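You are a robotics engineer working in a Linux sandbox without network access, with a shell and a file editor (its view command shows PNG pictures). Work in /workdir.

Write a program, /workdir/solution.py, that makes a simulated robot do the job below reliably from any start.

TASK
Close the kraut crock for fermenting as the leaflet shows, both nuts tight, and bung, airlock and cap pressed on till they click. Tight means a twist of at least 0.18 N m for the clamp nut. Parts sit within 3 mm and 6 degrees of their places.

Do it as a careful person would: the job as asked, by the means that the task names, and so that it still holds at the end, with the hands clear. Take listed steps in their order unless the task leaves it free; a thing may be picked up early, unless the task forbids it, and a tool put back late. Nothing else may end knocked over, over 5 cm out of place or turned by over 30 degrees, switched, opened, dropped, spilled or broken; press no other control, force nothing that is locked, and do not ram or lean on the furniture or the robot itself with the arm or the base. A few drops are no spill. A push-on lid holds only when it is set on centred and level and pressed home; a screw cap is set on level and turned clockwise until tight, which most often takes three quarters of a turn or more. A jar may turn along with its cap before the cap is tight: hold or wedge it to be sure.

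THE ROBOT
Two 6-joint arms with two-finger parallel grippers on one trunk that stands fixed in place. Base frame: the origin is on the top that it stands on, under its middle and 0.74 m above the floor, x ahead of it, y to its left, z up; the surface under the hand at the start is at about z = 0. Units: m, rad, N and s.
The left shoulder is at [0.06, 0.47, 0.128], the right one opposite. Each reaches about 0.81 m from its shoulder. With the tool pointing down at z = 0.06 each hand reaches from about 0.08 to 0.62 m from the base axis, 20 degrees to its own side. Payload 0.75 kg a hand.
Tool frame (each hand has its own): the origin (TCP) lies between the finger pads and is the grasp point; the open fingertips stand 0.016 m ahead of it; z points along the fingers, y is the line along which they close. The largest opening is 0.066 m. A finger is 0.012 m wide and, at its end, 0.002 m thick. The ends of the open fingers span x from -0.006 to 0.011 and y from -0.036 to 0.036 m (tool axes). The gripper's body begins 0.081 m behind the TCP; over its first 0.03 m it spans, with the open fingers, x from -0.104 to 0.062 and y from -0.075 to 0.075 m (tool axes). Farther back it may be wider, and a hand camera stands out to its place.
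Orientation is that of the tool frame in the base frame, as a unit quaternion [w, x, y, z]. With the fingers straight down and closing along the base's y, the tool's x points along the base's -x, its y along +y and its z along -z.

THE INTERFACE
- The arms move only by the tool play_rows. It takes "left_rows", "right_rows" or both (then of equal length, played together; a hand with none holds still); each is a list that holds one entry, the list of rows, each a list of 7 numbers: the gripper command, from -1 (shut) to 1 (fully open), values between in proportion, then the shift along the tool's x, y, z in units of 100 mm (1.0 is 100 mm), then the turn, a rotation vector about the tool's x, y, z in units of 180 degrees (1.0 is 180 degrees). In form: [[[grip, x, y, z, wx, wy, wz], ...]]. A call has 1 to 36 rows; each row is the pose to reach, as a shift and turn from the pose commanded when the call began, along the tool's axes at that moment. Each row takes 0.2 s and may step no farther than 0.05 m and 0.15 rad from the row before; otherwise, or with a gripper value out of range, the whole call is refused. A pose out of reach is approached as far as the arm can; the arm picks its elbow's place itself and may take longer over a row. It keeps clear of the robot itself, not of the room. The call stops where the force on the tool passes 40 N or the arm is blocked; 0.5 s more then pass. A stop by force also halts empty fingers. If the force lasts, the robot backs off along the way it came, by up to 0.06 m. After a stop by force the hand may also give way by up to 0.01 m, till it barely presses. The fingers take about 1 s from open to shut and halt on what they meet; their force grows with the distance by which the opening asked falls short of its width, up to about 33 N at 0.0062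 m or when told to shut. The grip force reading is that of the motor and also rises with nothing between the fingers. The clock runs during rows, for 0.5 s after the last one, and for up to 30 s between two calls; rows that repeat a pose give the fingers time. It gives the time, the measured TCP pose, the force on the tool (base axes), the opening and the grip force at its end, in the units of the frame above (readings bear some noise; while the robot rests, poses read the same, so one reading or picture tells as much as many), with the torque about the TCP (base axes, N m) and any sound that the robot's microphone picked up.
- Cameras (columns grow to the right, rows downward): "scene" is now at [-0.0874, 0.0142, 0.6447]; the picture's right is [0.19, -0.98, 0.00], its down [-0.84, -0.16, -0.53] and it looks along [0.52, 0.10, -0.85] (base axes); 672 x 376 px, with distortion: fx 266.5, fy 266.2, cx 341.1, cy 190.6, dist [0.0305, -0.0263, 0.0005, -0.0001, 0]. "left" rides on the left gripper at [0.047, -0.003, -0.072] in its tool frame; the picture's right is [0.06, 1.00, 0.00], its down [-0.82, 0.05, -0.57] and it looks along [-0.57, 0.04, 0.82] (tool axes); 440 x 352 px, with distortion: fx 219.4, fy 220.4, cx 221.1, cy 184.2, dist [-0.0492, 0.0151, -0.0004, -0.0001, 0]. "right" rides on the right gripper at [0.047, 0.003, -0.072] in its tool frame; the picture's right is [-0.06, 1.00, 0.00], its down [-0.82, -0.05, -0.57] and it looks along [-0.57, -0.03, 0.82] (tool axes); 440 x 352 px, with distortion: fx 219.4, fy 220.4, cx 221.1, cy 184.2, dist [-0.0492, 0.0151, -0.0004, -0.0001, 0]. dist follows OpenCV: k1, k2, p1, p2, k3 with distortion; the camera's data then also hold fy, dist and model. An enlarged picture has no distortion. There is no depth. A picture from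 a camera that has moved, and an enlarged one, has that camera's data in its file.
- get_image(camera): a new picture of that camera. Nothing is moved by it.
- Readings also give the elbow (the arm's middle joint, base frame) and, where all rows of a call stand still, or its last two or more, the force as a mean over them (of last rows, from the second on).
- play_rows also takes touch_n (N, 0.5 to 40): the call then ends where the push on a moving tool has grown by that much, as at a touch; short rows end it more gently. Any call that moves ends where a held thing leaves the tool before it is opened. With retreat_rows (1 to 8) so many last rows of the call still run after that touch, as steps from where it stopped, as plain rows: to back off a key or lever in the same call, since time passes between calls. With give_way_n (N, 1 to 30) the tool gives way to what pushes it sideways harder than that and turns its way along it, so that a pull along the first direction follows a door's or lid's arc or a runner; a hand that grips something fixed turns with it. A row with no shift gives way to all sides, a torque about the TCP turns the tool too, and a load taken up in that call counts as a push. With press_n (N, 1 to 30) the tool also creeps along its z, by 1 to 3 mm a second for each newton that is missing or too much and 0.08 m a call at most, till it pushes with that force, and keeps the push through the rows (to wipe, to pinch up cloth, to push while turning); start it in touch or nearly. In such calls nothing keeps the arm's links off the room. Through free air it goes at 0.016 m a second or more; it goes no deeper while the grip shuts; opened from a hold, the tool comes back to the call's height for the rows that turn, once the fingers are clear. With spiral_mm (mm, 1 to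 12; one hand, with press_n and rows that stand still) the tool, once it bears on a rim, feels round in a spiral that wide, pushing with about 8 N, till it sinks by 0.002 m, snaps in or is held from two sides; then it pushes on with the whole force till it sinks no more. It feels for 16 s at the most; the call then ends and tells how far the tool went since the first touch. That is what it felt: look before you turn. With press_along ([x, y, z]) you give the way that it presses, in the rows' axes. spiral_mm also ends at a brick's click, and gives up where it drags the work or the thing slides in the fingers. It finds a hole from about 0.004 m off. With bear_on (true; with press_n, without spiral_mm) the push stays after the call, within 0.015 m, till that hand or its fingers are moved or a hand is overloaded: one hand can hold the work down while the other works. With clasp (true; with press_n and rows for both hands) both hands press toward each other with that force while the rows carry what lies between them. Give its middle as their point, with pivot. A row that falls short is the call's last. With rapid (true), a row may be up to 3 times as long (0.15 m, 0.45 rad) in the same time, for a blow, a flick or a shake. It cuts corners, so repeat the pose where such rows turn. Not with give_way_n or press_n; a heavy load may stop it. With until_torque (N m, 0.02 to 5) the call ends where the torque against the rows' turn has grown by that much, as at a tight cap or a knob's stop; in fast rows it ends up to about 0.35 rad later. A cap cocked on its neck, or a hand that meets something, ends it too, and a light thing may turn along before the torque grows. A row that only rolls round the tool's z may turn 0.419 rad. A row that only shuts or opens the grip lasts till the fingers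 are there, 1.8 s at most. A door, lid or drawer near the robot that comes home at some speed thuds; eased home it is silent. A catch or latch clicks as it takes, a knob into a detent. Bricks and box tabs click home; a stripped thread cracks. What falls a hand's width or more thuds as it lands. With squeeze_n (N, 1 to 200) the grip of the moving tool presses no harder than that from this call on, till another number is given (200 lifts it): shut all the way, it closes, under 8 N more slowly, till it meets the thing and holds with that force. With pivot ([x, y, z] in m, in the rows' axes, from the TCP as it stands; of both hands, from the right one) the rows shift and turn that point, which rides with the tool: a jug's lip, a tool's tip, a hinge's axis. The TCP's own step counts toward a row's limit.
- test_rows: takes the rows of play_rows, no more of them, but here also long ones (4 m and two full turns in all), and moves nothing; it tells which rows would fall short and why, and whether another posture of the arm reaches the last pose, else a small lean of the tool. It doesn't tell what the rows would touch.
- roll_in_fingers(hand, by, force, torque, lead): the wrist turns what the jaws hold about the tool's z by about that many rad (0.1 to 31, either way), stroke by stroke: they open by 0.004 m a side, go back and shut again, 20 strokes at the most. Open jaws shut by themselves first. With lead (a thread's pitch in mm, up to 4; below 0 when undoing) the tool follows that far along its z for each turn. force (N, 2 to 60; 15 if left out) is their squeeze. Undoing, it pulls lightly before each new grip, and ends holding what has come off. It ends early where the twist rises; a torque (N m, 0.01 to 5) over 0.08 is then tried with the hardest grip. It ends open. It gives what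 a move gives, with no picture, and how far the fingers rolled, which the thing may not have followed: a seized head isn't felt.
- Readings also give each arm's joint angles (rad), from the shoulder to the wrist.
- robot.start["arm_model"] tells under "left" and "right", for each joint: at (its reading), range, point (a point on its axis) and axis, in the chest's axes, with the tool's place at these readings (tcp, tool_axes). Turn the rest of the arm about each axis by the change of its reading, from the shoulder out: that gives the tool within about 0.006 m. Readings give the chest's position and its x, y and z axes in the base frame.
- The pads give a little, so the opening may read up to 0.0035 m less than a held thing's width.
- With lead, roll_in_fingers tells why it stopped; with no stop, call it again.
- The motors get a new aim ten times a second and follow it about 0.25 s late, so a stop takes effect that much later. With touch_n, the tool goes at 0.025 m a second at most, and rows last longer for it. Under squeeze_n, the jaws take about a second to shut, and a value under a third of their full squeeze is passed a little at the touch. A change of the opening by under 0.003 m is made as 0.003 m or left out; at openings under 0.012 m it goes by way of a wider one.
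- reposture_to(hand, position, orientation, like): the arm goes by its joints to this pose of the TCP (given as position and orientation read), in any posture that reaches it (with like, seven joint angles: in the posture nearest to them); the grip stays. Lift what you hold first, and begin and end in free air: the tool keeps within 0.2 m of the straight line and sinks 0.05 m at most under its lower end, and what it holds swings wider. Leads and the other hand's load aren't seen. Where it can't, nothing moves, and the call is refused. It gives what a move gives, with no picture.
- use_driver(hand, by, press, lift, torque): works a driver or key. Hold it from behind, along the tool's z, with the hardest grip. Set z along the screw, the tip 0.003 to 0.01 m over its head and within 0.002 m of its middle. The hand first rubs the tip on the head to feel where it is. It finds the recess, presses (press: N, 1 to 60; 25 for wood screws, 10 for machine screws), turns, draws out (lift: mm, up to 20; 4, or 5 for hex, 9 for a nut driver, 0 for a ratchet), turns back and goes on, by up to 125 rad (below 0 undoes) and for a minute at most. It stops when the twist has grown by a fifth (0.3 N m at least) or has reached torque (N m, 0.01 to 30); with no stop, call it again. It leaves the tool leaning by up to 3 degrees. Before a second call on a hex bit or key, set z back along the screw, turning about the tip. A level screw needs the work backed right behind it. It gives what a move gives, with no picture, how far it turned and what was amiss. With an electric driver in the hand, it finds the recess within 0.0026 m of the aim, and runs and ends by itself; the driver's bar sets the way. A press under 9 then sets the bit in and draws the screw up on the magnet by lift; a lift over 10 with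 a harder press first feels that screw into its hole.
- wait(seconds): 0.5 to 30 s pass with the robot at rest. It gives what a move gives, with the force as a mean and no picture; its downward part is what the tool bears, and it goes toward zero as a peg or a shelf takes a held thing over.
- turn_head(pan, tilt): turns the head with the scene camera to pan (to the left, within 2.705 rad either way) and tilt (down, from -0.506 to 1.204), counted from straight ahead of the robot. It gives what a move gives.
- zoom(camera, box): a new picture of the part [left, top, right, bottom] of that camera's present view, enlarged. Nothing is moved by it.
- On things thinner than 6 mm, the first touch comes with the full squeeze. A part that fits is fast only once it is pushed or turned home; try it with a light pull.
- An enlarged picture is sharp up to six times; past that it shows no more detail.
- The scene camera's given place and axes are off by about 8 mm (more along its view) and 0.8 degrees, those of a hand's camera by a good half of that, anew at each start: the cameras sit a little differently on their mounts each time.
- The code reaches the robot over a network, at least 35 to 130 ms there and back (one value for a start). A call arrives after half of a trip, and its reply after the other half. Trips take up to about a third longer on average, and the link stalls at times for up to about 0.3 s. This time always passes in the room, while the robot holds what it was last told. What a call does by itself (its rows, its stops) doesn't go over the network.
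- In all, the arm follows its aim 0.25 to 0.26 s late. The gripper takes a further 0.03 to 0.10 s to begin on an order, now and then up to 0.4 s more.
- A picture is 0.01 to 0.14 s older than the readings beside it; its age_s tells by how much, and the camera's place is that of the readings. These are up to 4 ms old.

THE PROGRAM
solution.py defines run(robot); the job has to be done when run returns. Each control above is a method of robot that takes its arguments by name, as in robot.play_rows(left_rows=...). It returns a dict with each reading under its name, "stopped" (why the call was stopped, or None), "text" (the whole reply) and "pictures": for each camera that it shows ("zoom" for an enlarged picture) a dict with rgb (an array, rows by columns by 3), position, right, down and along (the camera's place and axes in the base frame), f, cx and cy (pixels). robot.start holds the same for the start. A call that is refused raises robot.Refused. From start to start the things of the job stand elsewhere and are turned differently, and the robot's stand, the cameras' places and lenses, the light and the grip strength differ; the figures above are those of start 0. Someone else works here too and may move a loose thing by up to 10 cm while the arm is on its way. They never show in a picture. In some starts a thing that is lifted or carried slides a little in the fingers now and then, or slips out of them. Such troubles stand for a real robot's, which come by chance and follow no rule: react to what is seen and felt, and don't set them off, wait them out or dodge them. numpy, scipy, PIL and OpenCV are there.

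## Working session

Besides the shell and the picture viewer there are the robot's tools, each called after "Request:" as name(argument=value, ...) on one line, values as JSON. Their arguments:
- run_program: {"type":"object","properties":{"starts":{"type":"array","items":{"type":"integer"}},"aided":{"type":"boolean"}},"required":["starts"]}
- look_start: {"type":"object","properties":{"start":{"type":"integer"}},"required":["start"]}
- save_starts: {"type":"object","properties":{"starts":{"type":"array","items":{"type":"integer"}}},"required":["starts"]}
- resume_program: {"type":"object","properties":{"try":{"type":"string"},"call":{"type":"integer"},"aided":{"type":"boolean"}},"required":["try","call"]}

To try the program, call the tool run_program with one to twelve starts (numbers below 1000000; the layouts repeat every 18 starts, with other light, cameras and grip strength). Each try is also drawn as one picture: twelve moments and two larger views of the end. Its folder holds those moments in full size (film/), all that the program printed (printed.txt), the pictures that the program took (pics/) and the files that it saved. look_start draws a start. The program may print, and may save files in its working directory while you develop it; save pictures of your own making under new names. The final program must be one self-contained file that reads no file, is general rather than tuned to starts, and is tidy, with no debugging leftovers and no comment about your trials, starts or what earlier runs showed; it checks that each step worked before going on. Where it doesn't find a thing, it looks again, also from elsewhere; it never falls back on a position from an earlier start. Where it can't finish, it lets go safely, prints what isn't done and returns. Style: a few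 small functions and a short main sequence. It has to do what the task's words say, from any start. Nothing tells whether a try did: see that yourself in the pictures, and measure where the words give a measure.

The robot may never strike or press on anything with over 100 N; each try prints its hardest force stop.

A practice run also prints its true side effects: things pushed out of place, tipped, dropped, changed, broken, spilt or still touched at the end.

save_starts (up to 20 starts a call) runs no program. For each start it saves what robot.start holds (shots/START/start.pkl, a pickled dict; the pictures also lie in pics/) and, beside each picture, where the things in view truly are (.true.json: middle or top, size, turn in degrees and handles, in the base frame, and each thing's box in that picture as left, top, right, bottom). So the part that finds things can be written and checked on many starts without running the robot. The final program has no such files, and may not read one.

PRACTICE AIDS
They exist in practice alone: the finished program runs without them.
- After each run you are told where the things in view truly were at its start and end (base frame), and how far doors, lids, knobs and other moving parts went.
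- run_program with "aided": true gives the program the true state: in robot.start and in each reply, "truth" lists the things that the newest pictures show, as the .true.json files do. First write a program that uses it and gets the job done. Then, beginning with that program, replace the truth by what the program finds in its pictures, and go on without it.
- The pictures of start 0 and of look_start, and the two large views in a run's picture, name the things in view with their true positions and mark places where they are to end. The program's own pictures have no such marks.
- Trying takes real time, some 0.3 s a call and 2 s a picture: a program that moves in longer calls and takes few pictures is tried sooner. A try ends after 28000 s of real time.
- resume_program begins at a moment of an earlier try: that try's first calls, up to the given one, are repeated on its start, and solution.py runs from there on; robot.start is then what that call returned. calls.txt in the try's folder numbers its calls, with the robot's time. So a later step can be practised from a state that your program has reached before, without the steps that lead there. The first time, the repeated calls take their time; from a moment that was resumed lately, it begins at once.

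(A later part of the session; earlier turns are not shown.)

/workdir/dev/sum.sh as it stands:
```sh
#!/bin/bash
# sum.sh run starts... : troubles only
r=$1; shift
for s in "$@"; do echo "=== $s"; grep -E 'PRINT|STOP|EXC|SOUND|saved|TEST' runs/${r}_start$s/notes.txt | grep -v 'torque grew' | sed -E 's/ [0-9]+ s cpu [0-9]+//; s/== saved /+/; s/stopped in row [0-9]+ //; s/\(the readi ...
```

Request:
run_program(starts=[126,136,137,138,130,143,131,134,142,139,132,129])

```text
start 126: the program ran to its end; ended at 2563 s after 1477 calls; force stops 0; side effects: none; picture: runs/044_start126/film.png
truly, at the start (base frame, m): kraut crock middle [0.299, 0.114, 0.075], turned -105.0 degrees; pressing grid middle [0.235, 0.333, 0.019], turned 171.0 degrees; weight stone middle [0.457, 0.386, 0.016], turned -103.0 degrees; weight stone middle [0.472, 0.165, 0.016], turned 37.0 degrees; rubber seal middle [0.405, 0.564, 0.004], turned 166.0 degrees; crock lid middle [0.376, -0.151, 0.013], turned -91.0 degrees; airlock bell middle [0.497, 0.054, 0.015], turned -60.0 degrees; clamp nut middle [0.069, 0.177, 0.008], turned -13.0 degrees; clamp nut middle [0.422, 0.051, 0.008], turned 4.0 degrees; rubber bung middle [0.267, -0.229, 0.012], turned -174.0 degrees; airlock cup middle [0.155, 0.061, 0.017], turned -36.0 degrees; dust cap middle [0.149, -0.288, 0.006], turned -39.0 degrees; airlock holder middle [0.235, -0.07, 0.012], turned -90.0 degrees; kraut crock leaflet middle [0.644, 0.1, 0.133], turned -90.0 degrees
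truly, at the end (base frame, m): kraut crock middle [0.294, 0.113, 0.075], turned -107.0 degrees; pressing grid middle [0.294, 0.112, 0.094], turned 153.0 degrees; weight stone middle [0.266, 0.121, 0.094], turned 74.0 degrees; weight stone middle [0.321, 0.104, 0.094], turned -105.0 degrees; rubber seal middle [0.294, 0.113, 0.119], turned 87.0 degrees; crock lid middle [0.294, 0.112, 0.136], turned -106.0 degrees; airlock bell middle [0.294, 0.112, 0.183], turned -96.0 degrees; clamp nut middle [0.316, 0.19, 0.142], turned -104.0 degrees; clamp nut middle [0.271, 0.036, 0.142], turned -113.0 degrees; rubber bung middle [0.294, 0.112, 0.149], turned -44.0 degrees; airlock cup middle [0.294, 0.112, 0.173], turned -121.0 degrees; dust cap middle [0.294, 0.112, 0.2], turned -177.0 degrees

start 136: the program ran to its end; ended at 5040 s after 3038 calls; force stops 31, the hardest at 42 N; side effects: none; picture: runs/044_start136/film.png
truly, at the start (base frame, m): kraut crock middle [0.411, 0.154, 0.075], turned 131.0 degrees; pressing grid middle [0.097, 0.207, 0.019], turned -172.0 degrees; weight stone middle [0.47, 0.336, 0.016], turned -143.0 degrees; weight stone middle [0.343, 0.362, 0.016], turned -1.0 degrees; rubber seal middle [0.36, 0.501, 0.004], turned -28.0 degrees; crock lid middle [0.42, -0.137, 0.013], turned -91.0 degrees; airlock bell middle [0.158, -0.359, 0.015], turned 20.0 degrees; clamp nut middle [0.294, -0.119, 0.008], turned -104.0 degrees; clamp nut middle [0.21, 0.124, 0.008], turned 40.0 degrees; rubber bung middle [0.142, -0.063, 0.012], turned 4.0 degrees; airlock cup middle [0.093, -0.141, 0.017], turned 135.0 degrees; dust cap middle [0.378, -0.304, 0.006], turned -170.0 degrees; airlock holder middle [0.235, -0.07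, 0.012], turned -90.0 degrees; kraut crock leaflet middle [0.652, 0.12, 0.133], turned -90.0 degrees
truly, at the end (base frame, m): kraut crock middle [0.409, 0.153, 0.075], turned 127.0 degrees; weight stone middle [0.386, 0.136, 0.094], turned 127.0 degrees; weight stone middle [0.433, 0.171, 0.094], turned -52.0 degrees; rubber seal middle [0.41, 0.154, 0.119], turned -92.0 degrees; crock lid middle [0.41, 0.153, 0.136], turned -53.0 degrees; airlock bell middle [0.411, 0.151, 0.183], turned 119.0 degrees; clamp nut middle [0.458, 0.089, 0.142], turned -88.0 degrees; clamp nut middle [0.361, 0.216, 0.142], turned 11.0 degrees; rubber bung middle [0.41, 0.153, 0.148], turned -22.0 degrees; airlock cup middle [0.41, 0.153, 0.173], turned 28.0 degrees; dust cap middle [0.41, 0.153, 0.2], turned 58.0 degrees; kraut crock leaflet middle [0.652, 0.12, 0.133], turned -90.0 degrees; airlock holder middle [0.235, -0.07, 0.012], turned -90.0 degrees
EXC Trouble('too many tries')

start 137: the program ran to its end; ended at 3248 s after 1840 calls; force stops 0; side effects: none; picture: runs/044_start137/film.png
truly, at the start (base frame, m): kraut crock middle [0.358, 0.087, 0.075], turned -86.0 degrees; pressing grid middle [0.499, 0.071, 0.019], turned -180.0 degrees; weight stone middle [0.506, 0.396, 0.016], turned 79.0 degrees; weight stone middle [0.526, 0.25, 0.016], turned 139.0 degrees; rubber seal middle [0.301, 0.437, 0.004], turned 153.0 degrees; crock lid middle [0.475, -0.26, 0.013], turned -9.0 degrees; airlock bell middle [0.202, -0.201, 0.015], turned 110.0 degrees; clamp nut middle [0.348, -0.056, 0.008], turned 121.0 degrees; clamp nut middle [0.244, 0.263, 0.008], turned 34.0 degrees; rubber bung middle [0.245, 0.118, 0.012], turned 169.0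 degrees; airlock cup middle [0.193, -0.387, 0.017], turned 31.0 degrees; dust cap middle [0.093, -0.167, 0.006], turned 165.0 degrees; airlock holder middle [0.285, -0.12, 0.012], turned -90.0 degrees; kraut crock leaflet middle [0.699, 0.032, 0.133], turned -91.0 degrees
truly, at the end (base frame, m): kraut crock middle [0.351, 0.085, 0.075], turned -92.0 degrees; pressing grid middle [0.351, 0.085, 0.094], turned 18.0 degrees; weight stone middle [0.322, 0.086, 0.094], turned 87.0 degrees; weight stone middle [0.381, 0.085, 0.094], turned -92.0 degrees; rubber seal middle [0.351, 0.085, 0.119], turned 89.0 degrees; crock lid middle [0.351, 0.085, 0.136], turned -92.0 degrees; airlock bell middle [0.35, 0.084, 0.183], turned -119.0 degrees; clamp nut middle [0.354, 0.165, 0.142], turned -152.0 degrees; clamp nut middle [0.348, 0.006, 0.142], turned -124.0 degrees; rubber bung middle [0.351, 0.085, 0.149], turned 41.0 degrees; airlock cup middle [0.351, 0.085, 0.173], turned -85.0 degrees; dust cap middle [0.351, 0.085, 0.2], turned -157.0 degrees; airlock holder middle [0.285, -0.12, 0.012], turned -90.0 degrees

start 138: the program ran to its end; ended at 2974 s after 1686 calls; force stops 0; side effects: none; picture: runs/044_start138/film.png
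truly, at the start (base frame, m): kraut crock middle [0.412, 0.138, 0.075], turned -11.0 degrees; pressing grid middle [0.083, 0.199, 0.019], turned -97.0 degrees; weight stone middle [0.49, 0.441, 0.016], turned 92.0 degrees; weight stone middle [0.347, 0.294, 0.016], turned -26.0 degrees; rubber seal middle [0.283, 0.512, 0.004], turned -49.0 degrees; crock lid middle [0.449, -0.096, 0.013], turned -85.0 degrees; airlock bell middle [0.213, 0.045, 0.015], turned -145.0 degrees; clamp nut middle [0.113, 0.055, 0.008], turned -85.0 degrees; clamp nut middle [0.229, 0.325, 0.008], turned 134.0 degrees; rubber bung middle [0.223, -0.246, 0.012], turned -101.0 degrees; airlock cup middle [0.228, -0.146, 0.017], turned 107.0 degrees; dust cap middle [0.331, -0.198, 0.006], turned 116.0 degrees; airlock holder middle [0.285, -0.02, 0.012], turned -90.0 degrees; kraut crock leaflet middle [0.663, 0.152, 0.133], turned -97.0 degrees
truly, at the end (base frame, m): kraut crock middle [0.417, 0.141, 0.075], turned -17.0 degrees; weight stone middle [0.408, 0.112, 0.094], turned 162.0 degrees; weight stone middle [0.427, 0.168, 0.094], turned -17.0 degrees; rubber seal middle [0.417, 0.14, 0.119], turned -116.0 degrees; crock lid middle [0.417, 0.14, 0.136], turned 163.0 degrees; airlock bell middle [0.418, 0.139, 0.183], turned -52.0 degrees; clamp nut middle [0.493, 0.117, 0.142], turned -63.0 degrees; clamp nut middle [0.34, 0.164, 0.142], turned 63.0 degrees; rubber bung middle [0.417, 0.14, 0.148], turned -158.0 degrees; airlock cup middle [0.417, 0.14, 0.173], turned 78.0 degrees; dust cap middle [0.417, 0.14, 0.2], turned 39.0 degrees

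start 130: the program ran to its end; ended at 3251 s after 1783 calls; force stops 0; side effects: none; picture: runs/044_start130/film.png
truly, at the start (base frame, m): kraut crock middle [0.329, 0.05, 0.075], turned 158.0 degrees; pressing grid middle [0.234, 0.246, 0.019], turned 35.0 degrees; weight stone middle [0.454, 0.256, 0.016], turned 120.0 degrees; weight stone middle [0.502, 0.06, 0.016], turned -87.0 degrees; rubber seal middle [0.273, 0.46, 0.004], turned 23.0 degrees; crock lid middle [0.431, -0.269, 0.013], turned -85.0 degrees; airlock bell middle [0.505, -0.039, 0.015], turned -140.0 degrees; clamp nut middle [0.126, -0.105, 0.008], turned -167.0 degrees; clamp nut middle [0.139, -0.169, 0.008], turned -48.0 degrees; rubber bung middle [0.403, -0.085, 0.012], turned -113.0 degrees; airlock cup middle [0.23, -0.425, 0.017], turned 87.0 degrees; dust cap middle [0.198, -0.296, 0.006], turned -91.0 degrees; airlock holder middle [0.235, -0.17, 0.012], turned -90.0 degrees; kraut crock leaflet middle [0.644, 0.0, 0.133], turned -90.0 degrees
truly, at the end (base frame, m): kraut crock middle [0.333, 0.053, 0.075], turned 158.0 degrees; pressing grid middle [0.333, 0.052, 0.094], turned 24.0 degrees; weight stone middle [0.323, 0.024, 0.094], turned 159.0 degrees; weight stone middle [0.345, 0.08, 0.094], turned -22.0 degrees; rubber seal middle [0.333, 0.053, 0.119], turned -34.0 degrees; crock lid middle [0.333, 0.053, 0.136], turned -22.0 degrees; airlock bell middle [0.334, 0.051, 0.183], turned -60.0 degrees; clamp nut middle [0.407, 0.024, 0.142], turned 125.0 degrees; clamp nut middle [0.258, 0.083, 0.142], turned -135.0 degrees; rubber bung middle [0.333, 0.053, 0.149], turned -147.0 degrees; airlock cup middle [0.333, 0.053, 0.173], turned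 177.0 degrees; dust cap middle [0.333, 0.053, 0.201], turned -45.0 degrees; airlock holder middle [0.235, -0.17, 0.012], turned -90.0 degrees

start 143: the program ran to its end; ended at 2480 s after 1400 calls; force stops 0; side effects: none; picture: runs/044_start143/film.png
truly, at the start (base frame, m): kraut crock middle [0.316, 0.018, 0.075], turned -88.0 degrees; pressing grid middle [0.16, 0.068, 0.019], turned 104.0 degrees; weight stone middle [0.163, 0.331, 0.016], turned 140.0 degrees; weight stone middle [0.469, 0.154, 0.016], turned 51.0 degrees; rubber seal middle [0.441, 0.334, 0.004], turned -132.0 degrees; crock lid middle [0.412, -0.282, 0.013], turned 169.0 degrees; airlock bell middle [0.489, -0.041, 0.015], turned 92.0 degrees; clamp nut middle [0.158, -0.109, 0.008], turned 108.0 degrees; clamp nut middle [0.25, -0.273, 0.008], turned 26.0 degrees; rubber bung middle [0.375, -0.135, 0.012], turned 33.0 degrees; airlock cup middle [0.139, -0.367, 0.017], turned 3.0 degrees; dust cap middle [0.403, -0.428, 0.006], turned -130.0 degrees; airlock holder middle [0.235, -0.17, 0.012], turned -90.0 degrees; kraut crock leaflet middle [0.639, -0.043, 0.133], turned -90.0 degrees
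truly, at the end (base frame, m): kraut crock middle [0.325, 0.014, 0.075], turned -83.0 degrees; pressing grid middle [0.326, 0.012, 0.094], turned 161.0 degrees; weight stone middle [0.354, 0.017, 0.094], turned -83.0 degrees; weight stone middle [0.297, 0.01, 0.094], turned 98.0 degrees; rubber seal middle [0.326, 0.014, 0.119], turned -159.0 degrees; crock lid middle [0.326, 0.015, 0.136], turned -83.0 degrees; airlock bell middle [0.327, 0.017, 0.183], turned 131.0 degrees; clamp nut middle [0.336, -0.065, 0.142], turned 61.0 degrees; clamp nut middle [0.315, 0.094, 0.142], turned 41.0 degrees; rubber bung middle [0.326, 0.015, 0.149], turned -51.0 degrees; airlock cup middle [0.326, 0.015, 0.173], turned -58.0 degrees; dust cap middle [0.326, 0.015, 0.2], turned 2.0 degrees; airlock holder middle [0.235, -0.17, 0.012], turned -90.0 degrees

start 131: the program ran to its end; ended at 5948 s after 3248 calls; force stops 1, the hardest at 40 N; side effects: none; picture: runs/044_start131/film.png
truly, at the start (base frame, m): kraut crock middle [0.448, -0.029, 0.075], turned -152.0 degrees; pressing grid middle [0.196, 0.306, 0.019], turned -97.0 degrees; weight stone middle [0.247, 0.157, 0.016], turned 174.0 degrees; weight stone middle [0.511, 0.144, 0.016], turned -24.0 degrees; rubber seal middle [0.509, 0.304, 0.004], turned -89.0 degrees; crock lid middle [0.463, -0.34, 0.013], turned 81.0 degrees; airlock bell middle [0.23, -0.459, 0.015], turned -45.0 degrees; clamp nut middle [0.288, -0.129, 0.008], turned 90.0 degrees; clamp nut middle [0.274, -0.049, 0.008], turned -69.0 degrees; rubber bung middle [0.208, -0.235, 0.012], turned -151.0 degrees; airlock cup middle [0.363, -0.183, 0.017], turned 113.0 degrees; dust cap middle [0.142, -0.296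, 0.006], turned 150.0 degrees; airlock holder middle [0.285, -0.22, 0.012], turned -90.0 degrees
truly, at the end (base frame, m): kraut crock middle [0.457, -0.018, 0.075], turned -150.0 degrees; weight stone middle [0.443, 0.009, 0.094], turned 29.0 degrees; rubber seal middle [0.457, -0.018, 0.119], turned 150.0 degrees; crock lid middle [0.457, -0.017, 0.136], turned -150.0 degrees; airlock bell middle [0.457, -0.017, 0.183], turned 114.0 degrees; clamp nut middle [0.526, 0.022, 0.142], turned 16.0 degrees; clamp nut middle [0.387, -0.057, 0.142], turned -92.0 degrees; rubber bung middle [0.457, -0.017, 0.149], turned -178.0 degrees; airlock cup middle [0.457, -0.017, 0.173], turned -35.0 degrees; dust cap middle [0.457, -0.017, 0.2], turned -63.0 degrees; airlock holder middle [0.285, -0.22, 0.012], turned -90.0 degrees

start 134: the program ran to its end; ended at 3441 s after 1962 calls; force stops 1, the hardest at 40 N; side effects: none; picture: runs/044_start134/film.png
truly, at the start (base frame, m): kraut crock middle [0.403, -0.073, 0.075], turned -89.0 degrees; pressing grid middle [0.241, 0.071, 0.019], turned -167.0 degrees; weight stone middle [0.432, 0.102, 0.016], turned -75.0 degrees; weight stone middle [0.189, 0.222, 0.016], turned -89.0 degrees; rubber seal middle [0.401, 0.317, 0.004], turned 159.0 degrees; crock lid middle [0.442, -0.393, 0.013], turned -21.0 degrees; airlock bell middle [0.112, -0.185, 0.015], turned -163.0 degrees; clamp nut middle [0.169, -0.279, 0.008], turned 76.0 degrees; clamp nut middle [0.091, -0.28, 0.008], turned -70.0 degrees; rubber bung middle [0.233, -0.149, 0.012], turned -122.0 degrees; airlock cup middle [0.416, -0.221, 0.017], turned 17.0 degrees; dust cap middle [0.176, -0.391, 0.006], turned -115.0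 degrees; airlock holder middle [0.235, -0.27, 0.012], turned -90.0 degrees; kraut crock leaflet middle [0.62, -0.038, 0.133], turned -92.0 degrees
truly, at the end (base frame, m): kraut crock middle [0.404, -0.073, 0.075], turned -89.0 degrees; pressing grid middle [0.405, -0.072, 0.094], turned 171.0 degrees; weight stone middle [0.375, -0.072, 0.094], turned 91.0 degrees; weight stone middle [0.434, -0.07, 0.094], turned -89.0 degrees; rubber seal middle [0.405, -0.072, 0.119], turned 141.0 degrees; crock lid middle [0.403, -0.072, 0.136], turned 91.0 degrees; airlock bell middle [0.403, -0.07, 0.183], turned 130.0 degrees; clamp nut middle [0.403, 0.007, 0.142], turned -49.0 degrees; clamp nut middle [0.406, -0.153, 0.142], turned -120.0 degrees; rubber bung middle [0.403, -0.072, 0.149], turned -129.0 degrees; airlock cup middle [0.403, -0.072, 0.173], turned -97.0 degrees; dust cap middle [0.403, -0.072, 0.2], turned 115.0 degrees; airlock holder middle [0.235, -0.27, 0.012], turned -90.0 degrees

start 142: the program ran to its end; ended at 3009 s after 1681 calls; force stops 0; side effects: none; picture: runs/044_start142/film.png
truly, at the start (base frame, m): kraut crock middle [0.379, -0.094, 0.075], turned -97.0 degrees; pressing grid middle [0.02, 0.155, 0.019], turned 22.0 degrees; weight stone middle [0.297, 0.088, 0.016], turned 149.0 degrees; weight stone middle [0.403, 0.272, 0.016], turned 161.0 degrees; rubber seal middle [0.207, 0.346, 0.004], turned 128.0 degrees; crock lid middle [0.308, -0.35, 0.013], turned -84.0 degrees; airlock bell middle [0.027, -0.227, 0.015], turned 44.0 degrees; clamp nut middle [0.389, 0.114, 0.008], turned -89.0 degrees; clamp nut middle [0.137, -0.105, 0.008], turned 127.0 degrees; rubber bung middle [0.135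, -0.254, 0.012], turned 107.0 degrees; airlock cup middle [0.148, 0.004, 0.017], turned 100.0 degrees; dust cap middle [0.179, -0.395, 0.006], turned 153.0 degrees; kraut crock leaflet middle [0.59, -0.023, 0.133], turned -91.0 degrees; airlock holder middle [0.185, -0.22, 0.012], turned -90.0 degrees
truly, at the end (base frame, m): kraut crock middle [0.372, -0.091, 0.075], turned -91.0 degrees; weight stone middle [0.402, -0.092, 0.094], turned -90.0 degrees; weight stone middle [0.342, -0.09, 0.094], turned 89.0 degrees; rubber seal middle [0.372, -0.091, 0.119], turned -113.0 degrees; crock lid middle [0.372, -0.091, 0.136], turned 89.0 degrees; airlock bell middle [0.373, -0.089, 0.183], turned -36.0 degrees; clamp nut middle [0.373, -0.011, 0.142], turned 177.0 degrees; clamp nut middle [0.37, -0.171, 0.142], turned 140.0 degrees; rubber bung middle [0.372, -0.091, 0.149], turned -104.0 degrees; airlock cup middle [0.372, -0.091, 0.173], turned 78.0 degrees; dust cap middle [0.372, -0.091, 0.2], turned 32.0 degrees; airlock holder middle [0.185, -0.22, 0.012], turned -90.0 degrees

start 139: the program ran to its end; ended at 2960 s after 1682 calls; force stops 0; side effects: none; picture: runs/044_start139/film.png
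truly, at the start (base frame, m): kraut crock middle [0.398, 0.043, 0.075], turned -90.0 degrees; pressing grid middle [0.193, 0.149, 0.019], turned -138.0 degrees; weight stone middle [0.484, 0.233, 0.016], turned 121.0 degrees; weight stone middle [0.456, 0.367, 0.016], turned 156.0 degrees; rubber seal middle [0.268, 0.396, 0.004], turned -8.0 degrees; crock lid middle [0.446, -0.178, 0.013], turned 86.0 degrees; airlock bell middle [0.29, -0.281, 0.015], turned 18.0 degrees; clamp nut middle [0.095, -0.01, 0.008], turned -75.0 degrees; rubber bung middle [0.54, 0.059, 0.012], turned 168.0 degrees; airlock cup middle [0.153, -0.155, 0.017], turned 8.0 degrees; dust cap middle [0.208, -0.325, 0.006], turned 140.0 degrees; airlock holder middle [0.285, -0.12, 0.012], turned -90.0 degrees; kraut crock leaflet middle [0.693, 0.006, 0.133], turned -91.0 degrees
truly, at the end (base frame, m): kraut crock middle [0.399, 0.041, 0.075], turned -92.0 degrees; weight stone middle [0.371, 0.041, 0.094], turned 88.0 degrees; weight stone middle [0.427, 0.039, 0.094], turned -92.0 degrees; rubber seal middle [0.398, 0.04, 0.119], turned 31.0 degrees; crock lid middle [0.399, 0.04, 0.136], turned 88.0 degrees; airlock bell middle [0.4, 0.039, 0.183], turned 37.0 degrees; clamp nut middle [0.396, -0.039, 0.142], turned -83.0 degrees; clamp nut middle [0.402, 0.121, 0.142], turned -91.0 degrees; rubber bung middle [0.399, 0.04, 0.148], turned 146.0 degrees; airlock cup middle [0.399, 0.04, 0.173], turned 61.0 degrees; dust cap middle [0.399, 0.04, 0.2], turned -151.0 degrees; airlock holder middle [0.285, -0.12, 0.012], turned -90.0 degrees

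start 132: the program ran to its end; ended at 3096 s after 1731 calls; force stops 0; side effects: none; picture: runs/044_start132/film.png
truly, at the start (base frame, m): kraut crock middle [0.495, 0.113, 0.075], turned 90.0 degrees; pressing grid middle [0.251, 0.23, 0.019], turned -166.0 degrees; weight stone middle [0.383, 0.315, 0.016], turned -8.0 degrees; weight stone middle [0.365, 0.105, 0.016], turned -76.0 degrees; rubber seal middle [0.323, 0.478, 0.004], turned -128.0 degrees; crock lid middle [0.44, -0.115, 0.013], turned 74.0 degrees; airlock bell middle [0.241, -0.269, 0.015], turned 8.0 degrees; clamp nut middle [0.133, 0.329, 0.008], turned 30.0 degrees; clamp nut middle [0.241, 0.018, 0.008], turned 84.0 degrees; rubber bung middle [0.265, 0.114, 0.012], turned 125.0 degrees; airlock cup middle [0.154, -0.162, 0.017], turned -79.0 degrees; dust cap middle [0.371, -0.385, 0.006], turned -32.0 degrees; airlock holder middle [0.285, -0.12, 0.012], turned -90.0 degrees; kraut crock leaflet middle [0.692, 0.051, 0.133], turned -90.0 degrees
truly, at the end (base frame, m): kraut crock middle [0.479, 0.105, 0.075], turned 95.0 degrees; pressing grid middle [0.48, 0.105, 0.094], turned -172.0 degrees; weight stone middle [0.509, 0.108, 0.094], turned -85.0 degrees; weight stone middle [0.451, 0.103, 0.094], turned 95.0 degrees; rubber seal middle [0.48, 0.105, 0.119], turned -99.0 degrees; crock lid middle [0.479, 0.105, 0.136], turned -84.0 degrees; airlock bell middle [0.48, 0.104, 0.183], turned 14.0 degrees; clamp nut middle [0.487, 0.025, 0.142], turned 110.0 degrees; clamp nut middle [0.472, 0.185, 0.142], turned 71.0 degrees; rubber bung middle [0.479, 0.105, 0.149], turned 118.0 degrees; airlock cup middle [0.479, 0.105, 0.173], turned 85.0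 degrees; dust cap middle [0.479, 0.105, 0.2], turned 31.0 degrees; airlock holder middle [0.285, -0.12, 0.012], turned -90.0 degrees

start 129: the program ran to its end; ended at 3372 s after 1927 calls; force stops 0; side effects: none; picture: runs/044_start129/film.png
truly, at the start (base frame, m): kraut crock middle [0.403, 0.069, 0.075], turned -97.0 degrees; pressing grid middle [0.195, 0.205, 0.019], turned 172.0 degrees; weight stone middle [0.527, 0.113, 0.016], turned 83.0 degrees; weight stone middle [0.228, 0.357, 0.016], turned 69.0 degrees; rubber seal middle [0.476, 0.409, 0.004], turned -87.0 degrees; crock lid middle [0.434, -0.217, 0.013], turned 85.0 degrees; airlock bell middle [0.154, -0.252, 0.015], turned -23.0 degrees; clamp nut middle [0.088, -0.082, 0.008], turned -64.0 degrees; clamp nut middle [0.244, -0.011, 0.008], turned -121.0 degrees; rubber bung middle [0.248, -0.343, 0.012], turned 110.0 degrees; airlock cup middle [0.157, -0.074, 0.017], turned -136.0 degrees; dust cap middle [0.249, -0.227, 0.006], turned -59.0 degrees; airlock holder middle [0.285, -0.12, 0.012], turned -90.0 degrees; kraut crock leaflet middle [0.681, 0.006, 0.133], turned -92.0 degrees
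truly, at the end (base frame, m): kraut crock middle [0.405, 0.068, 0.075], turned -102.0 degrees; pressing grid middle [0.405, 0.067, 0.094], turned 150.0 degrees; weight stone middle [0.434, 0.062, 0.094], turned -102.0 degrees; weight stone middle [0.377, 0.074, 0.094], turned 78.0 degrees; rubber seal middle [0.405, 0.069, 0.119], turned -61.0 degrees; crock lid middle [0.406, 0.067, 0.136], turned 78.0 degrees; airlock bell middle [0.407, 0.065, 0.183], turned 45.0 degrees; clamp nut middle [0.389, -0.01, 0.142], turned -171.0 degrees; clamp nut middle [0.421, 0.146, 0.142], turned -159.0 degrees; rubber bung middle [0.406, 0.067, 0.149], turned 119.0 degrees; airlock cup middle [0.406, 0.067, 0.173], turned 32.0 degrees; dust cap middle [0.406, 0.067, 0.2], turned -11.0 degrees; airlock holder middle [0.285, -0.12, 0.012], turned -90.0 degrees
```

```bash
cd /workdir; dev/sum.sh 044 126 136 137 138 130 143 131 134 142 139 132 129; wc -l src/*.py; nproc
```

```text
=== 126
[71] +ready [123] +grid [182] trying again: the stone does not sit right [198] +stone1 [274] +stone2 [289] +chk1 [303] +chk2 [350] +seal [428] +lid [584] +start1 [756] +run2 [791] +run1 [940] +tight1 [1091] +tight2 [1139] +again1 [1153] trying again: the bung is not where it was [1248] snap [1253] +bung [1326] snap [1333] +cup [1380] +bell [1468] snap [1474] +cap 
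=== 136
[71] +ready [152] +grid [208] trying again: the stone does not sit right [224] +stone1 [281] +stone2 [295] +chk1 [357] +chk2 [399] +seal [482] +lid [637] +start1 [1034] +run2 [1065] +run1 [1218] +tight1 [1370] +tight2 [1420] +again1 [1508] snap [1508] STOP (left hand): the force on the tool passed its limit at 40 N  [1514] +bung [1593] snap [1601] +cup [1698] +bell [1785] snap [1786] pop [1787] snap [1788] pop [1808] STOP (left hand): the force on the tool passed its limit at 40 N  [1829] STOP (left hand): the force on the tool passed its limit at 40 N  [1835] trying again: the cap did not click [1902] STOP (left hand): the force on the tool passed its limit at 40 N  [1948] trying again: the cap did not click [2005] STOP (left hand): the force on the tool passed its limit at 40 N  [2026] STOP (left hand): the force on the tool passed its limit at 40 N  [2045] STOP (left hand): the force on the tool passed its limit at 40 N  [2051] trying again: the cap did not click [2110] STOP (left hand): the force on the tool passed its limit at 40 N  [2131] STOP (left hand): the force on the tool passed its limit at 40 N  [2151] STOP (left hand): the force on the tool passed its limit at 40 N  [2157] trying again: the cap did not click [2218] STOP (left hand): the force on the tool passed its limit at 40 N  [2238] STOP (left hand): the force on the tool passed its limit at 40 N  [2258] STOP (left hand): the force on the tool passed its limit at 42 N  [2264] trying again: the cap did not click [2350] STOP (left hand): the force on the tool passed its limit at 40 N  [2369] STOP (left hand): the force on the tool passed its limit at 40 N  [2375] trying again: the cap did not click [2438] STOP (left hand): the force on the tool passed its limit at 40 N  [2479] STOP (left hand): the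 force on the tool passed its limit at 40 N  [2485] trying again: the cap did not click [2542] STOP (left hand): the force on the tool passed its limit at 40 N  [2562] STOP (left hand): the force on the tool passed its limit at 40 N  [2583] STOP (left hand): the force on the tool passed its limit at 42 N  [2589] trying again: the cap did not click [2650] STOP (left hand): the force on the tool passed its limit at 40 N  [2670] STOP (left hand): the force on the tool passed its limit at 40 N  [2692] STOP (left hand): the force on the tool passed its limit at 40 N  [2698] trying again: the cap did not click [2762] STOP (left hand): the force on the tool passed its limit at 40 N  [2781] STOP (left hand): the force on the tool passed its limit at 40 N  [2802] STOP (left hand): the force on the tool passed its limit at 41 N  [2808] trying again: the cap did not click [2882] STOP (left hand): the force on the tool passed its limit at 40 N  [2901] STOP (left hand): the force on the tool passed its limit at 40 N  [2922] STOP (left hand): the force on the tool passed its limit at 40 N  [2928] trying again: the cap did not click [2993] STOP (left hand): the force on the tool passed its limit at 40 N  [3013] STOP (left hand): the force on the tool passed its limit at 40 N  [3038] trying again: the cap did not click [3038] EXC (Trouble('too many tries'), ['attempt']) [3038] +exc 
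=== 137
[71] +ready [169] +grid [183] trying again: the stone is not where it was [262] +stone1 [325] trying again: the stone does not sit right [394] +stone2 [409] +chk1 [423] +chk2 [475] +seal [561] +lid [757] +start1 [1147] +run2 [1179] +run1 [1346] +tight1 [1483] +tight2 [1535] +again1 [1599] snap [1604] +bung [1647] snap [1654] +cup [1735] +bell [1831] snap [1837] +cap 
=== 138
[71] +ready [148] +grid [165] trying again: the stone is not where it was [242] +stone1 [300] trying again: the stone does not sit right [315] +stone2 [329] +chk1 [343] +chk2 [389] +seal [472] +lid [631] +start1 [960] +run2 [991] +run1 [1128] +tight1 [1298] +tight2 [1349] +again1 [1444] snap [1449] +bung [1521] snap [1529] +cup [1574] +bell [1677] snap [1683] +cap 
=== 130
[71] +ready [123] +grid [179] trying again: the stone does not sit right [195] +stone1 [208] trying again: matmul: Input operand 1 does not have enough dimensions (has 0, gufunc core [208] EXC y", line 1886, in g [309] +stone2 [324] +chk1 [339] +chk2 [388] +seal [471] +lid [658] +start1 [1015] +run2 [1045] +run1 [1192] +tight1 [1344] +tight2 [1393] +again1 [1484] snap [1489] +bung [1538] trying again: no room to set the cup down as it is held [1596] snap [1597] pop [1616] snap [1621] +cup [1700] +bell [1776] snap [1780] +cap 
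=== 143
[71] +ready [127] +grid [182] +stone1 [239] +stone2 [254] +chk1 [269] +chk2 [334] +seal [388] +lid [569] +start1 [735] +run2 [766] +run1 [907] +tight1 [1068] +tight2 [1113] +again1 [1179] snap [1184] +bung [1234] snap [1241] +cup [1286] +bell [1311] trying again: missed the cap [1391] snap [1397] +cap 
=== 131
[71] +ready [159] +grid [272] +stone1 [362] trying again: the stone does not sit right [461] +stone2 [528] +chk1 [544] +chk2 [625] +seal [693] +lid [1279] +start1 [1546] +run2 [1611] +run1 [1961] +tight1 [2115] +tight2 [2182] +again1 [2254] snap [2259] +bung [2333] snap [2334] pop [2356] snap [2357] pop [2374] snap [2374] STOP (right hand): the held thing left the tool [2377] pop [2380] trying again: the cup is not seen at the crock [2444] STOP (left hand): the force on the tool passed its limit at 40 N  [2452] trying again: the cup is not seen at the crock [2540] trying again: the cup is not to be found [2624] trying again: the cup is not to be found [2708] trying again: the cup is not to be found [2723] trying again: the cup is not where it was [2811] trying again: the cup is not to be found [2895] trying again: the cup is not to be found [2979] trying again: the cup is not to be found [3029] trying again: the cup is not where it was [3108] snap [3115] +cup [3164] +bell [3178] trying again: the cap is not where it was [3239] snap [3245] +cap 
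=== 134
[71] +ready [127] +grid [217] trying again: the stone does not sit right [233] +stone1 [327] trying again: the stone does not sit right [362] trying again: no clear way for the arm [397] trying again: the stone is not where it was [471] +stone2 [485] +chk1 [499] +chk2 [578] +seal [624] +lid [993] +start1 [1160] +run2 [1224] +run1 [1451] +tight1 [1601] +tight2 [1647] +again1 [1725] STOP (right hand): the force on the tool passed its limit at 40 N  [1745] snap [1750] +bung [1824] snap [1831] +cup [1875] +bell [1885] TEST right hand would fall short: row 23, 24 (row 23: the arm would meet the robot's bod [1886] TEST right hand would fall short: row 26 (row 26: the arm would meet the robot's body; s [1887] TEST right hand would fall short: row 26, 27 (row 26: the arm would meet the robot's bod [1888] TEST right hand would fall short: row 27 (row 27: the arm would meet the robot's body; s [1889] TEST right hand would fall short: row 27 (row 27: the arm would meet the robot's body; s [1890] TEST right hand would fall short: row 26, 27 (row 26: the arm would meet the robot's bod [1890] trying again: no clear way for the arm [1953] snap [1959] +cap 
=== 142
[71] +ready [174] +grid [279] +stone1 [373] +stone2 [388] +chk1 [402] +chk2 [459] STOP (right hand): the held thing left the tool [460] trying again: the arm was held up: (right hand): the held thing left the tool; the comman [514] +seal [560] +lid [898] +start1 [1058] +run2 [1111] +run1 [1261] +tight1 [1396] +tight2 [1457] +again1 [1516] snap [1521] +bung [1568] snap [1575] +cup [1618] +bell [1672] snap [1678] +cap 
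=== 139
[77] +ready [128] +grid [185] +stone1 [242] +stone2 [256] +chk1 [270] +chk2 [316] +seal [393] +lid [579] +start1 [956] +run2 [988] +run1 [1146] +tight1 [1301] +tight2 [1347] +again1 [1412] snap [1417] +bung [1494] snap [1495] pop [1497] snap [1501] +cup [1579] +bell [1673] snap [1679] +cap 
=== 132
[71] +ready [129] +grid [214] +stone1 [281] +stone2 [296] +chk1 [311] +chk2 [362] +seal [442] +lid [600] +start1 [1021] +run2 [1056] +run1 [1216] +tight1 [1367] +tight2 [1413] +again1 [1470] snap [1475] +bung [1551] snap [1558] +cup [1637] +bell [1722] snap [1728] +cap 
=== 129
[88] +ready [142] +grid [213] +stone1 [297] +stone2 [364] trying again: the stone does not sit right [380] +chk1 [395] +chk2 [441] +seal [517] +lid [672] +start1 [688] trying again: the nut is not where it was [1043] +run2 [1077] +run1 [1227] +tight1 [1369] +tight2 [1415] +again1 [1508] snap [1513] +bung [1587] snap [1588] pop [1610] STOP (left hand): the held thing left the tool [1616] trying again: the cup is not seen at the crock [1638] trying again: missed the cup [1654] trying again: the cup is not where it was [1736] snap [1743] +cup [1826] +bell [1918] snap [1924] +cap 
   82 src/a_geometry.py
  124 src/b_shapes.py
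  207 src/c_vision.py
  303 src/d_parts.py
  263 src/e_arm.py
  237 src/f_plan.py
  167 src/g_handling.py
  230 src/h_fitting.py
  109 src/i_nuts.py
  128 src/z_main.py
 1850 total
2
```

```bash
cd /workdir; cat dev/sum.sh dev/n.sh; ls
```

```text
#!/bin/bash
# sum.sh run starts... : troubles only
r=$1; shift
for s in "$@"; do echo "=== $s"; grep -E 'PRINT|STOP|EXC|SOUND|saved|TEST' runs/${r}_start$s/notes.txt | grep -v 'torque grew' | sed -E 's/ [0-9]+ s cpu [0-9]+//; s/== saved /+/; s/stopped in row [0-9]+ //; s/\(the readings.*//; s/PRINT //; s/SOUND heard: //' | cut -c1-95 | tr '\n' ' '; echo; done
#!/bin/bash
awk -F'[][]' -v a=$2 -v b=$3 '$2>=a && $2<=b' runs/$1/notes.txt | sed -E 's/ +/ /g; s/\[ /[/g; s/ \]/]/g; s/w 0.03 //; s/ trim.*//; s/ sight//; s/stopped in row [0-9]+ //' | cut -c1-${4:-135}
build.py
dev
mont.py
pics
plot.py
runs
shots
solution.py
src
start0
tmp
```

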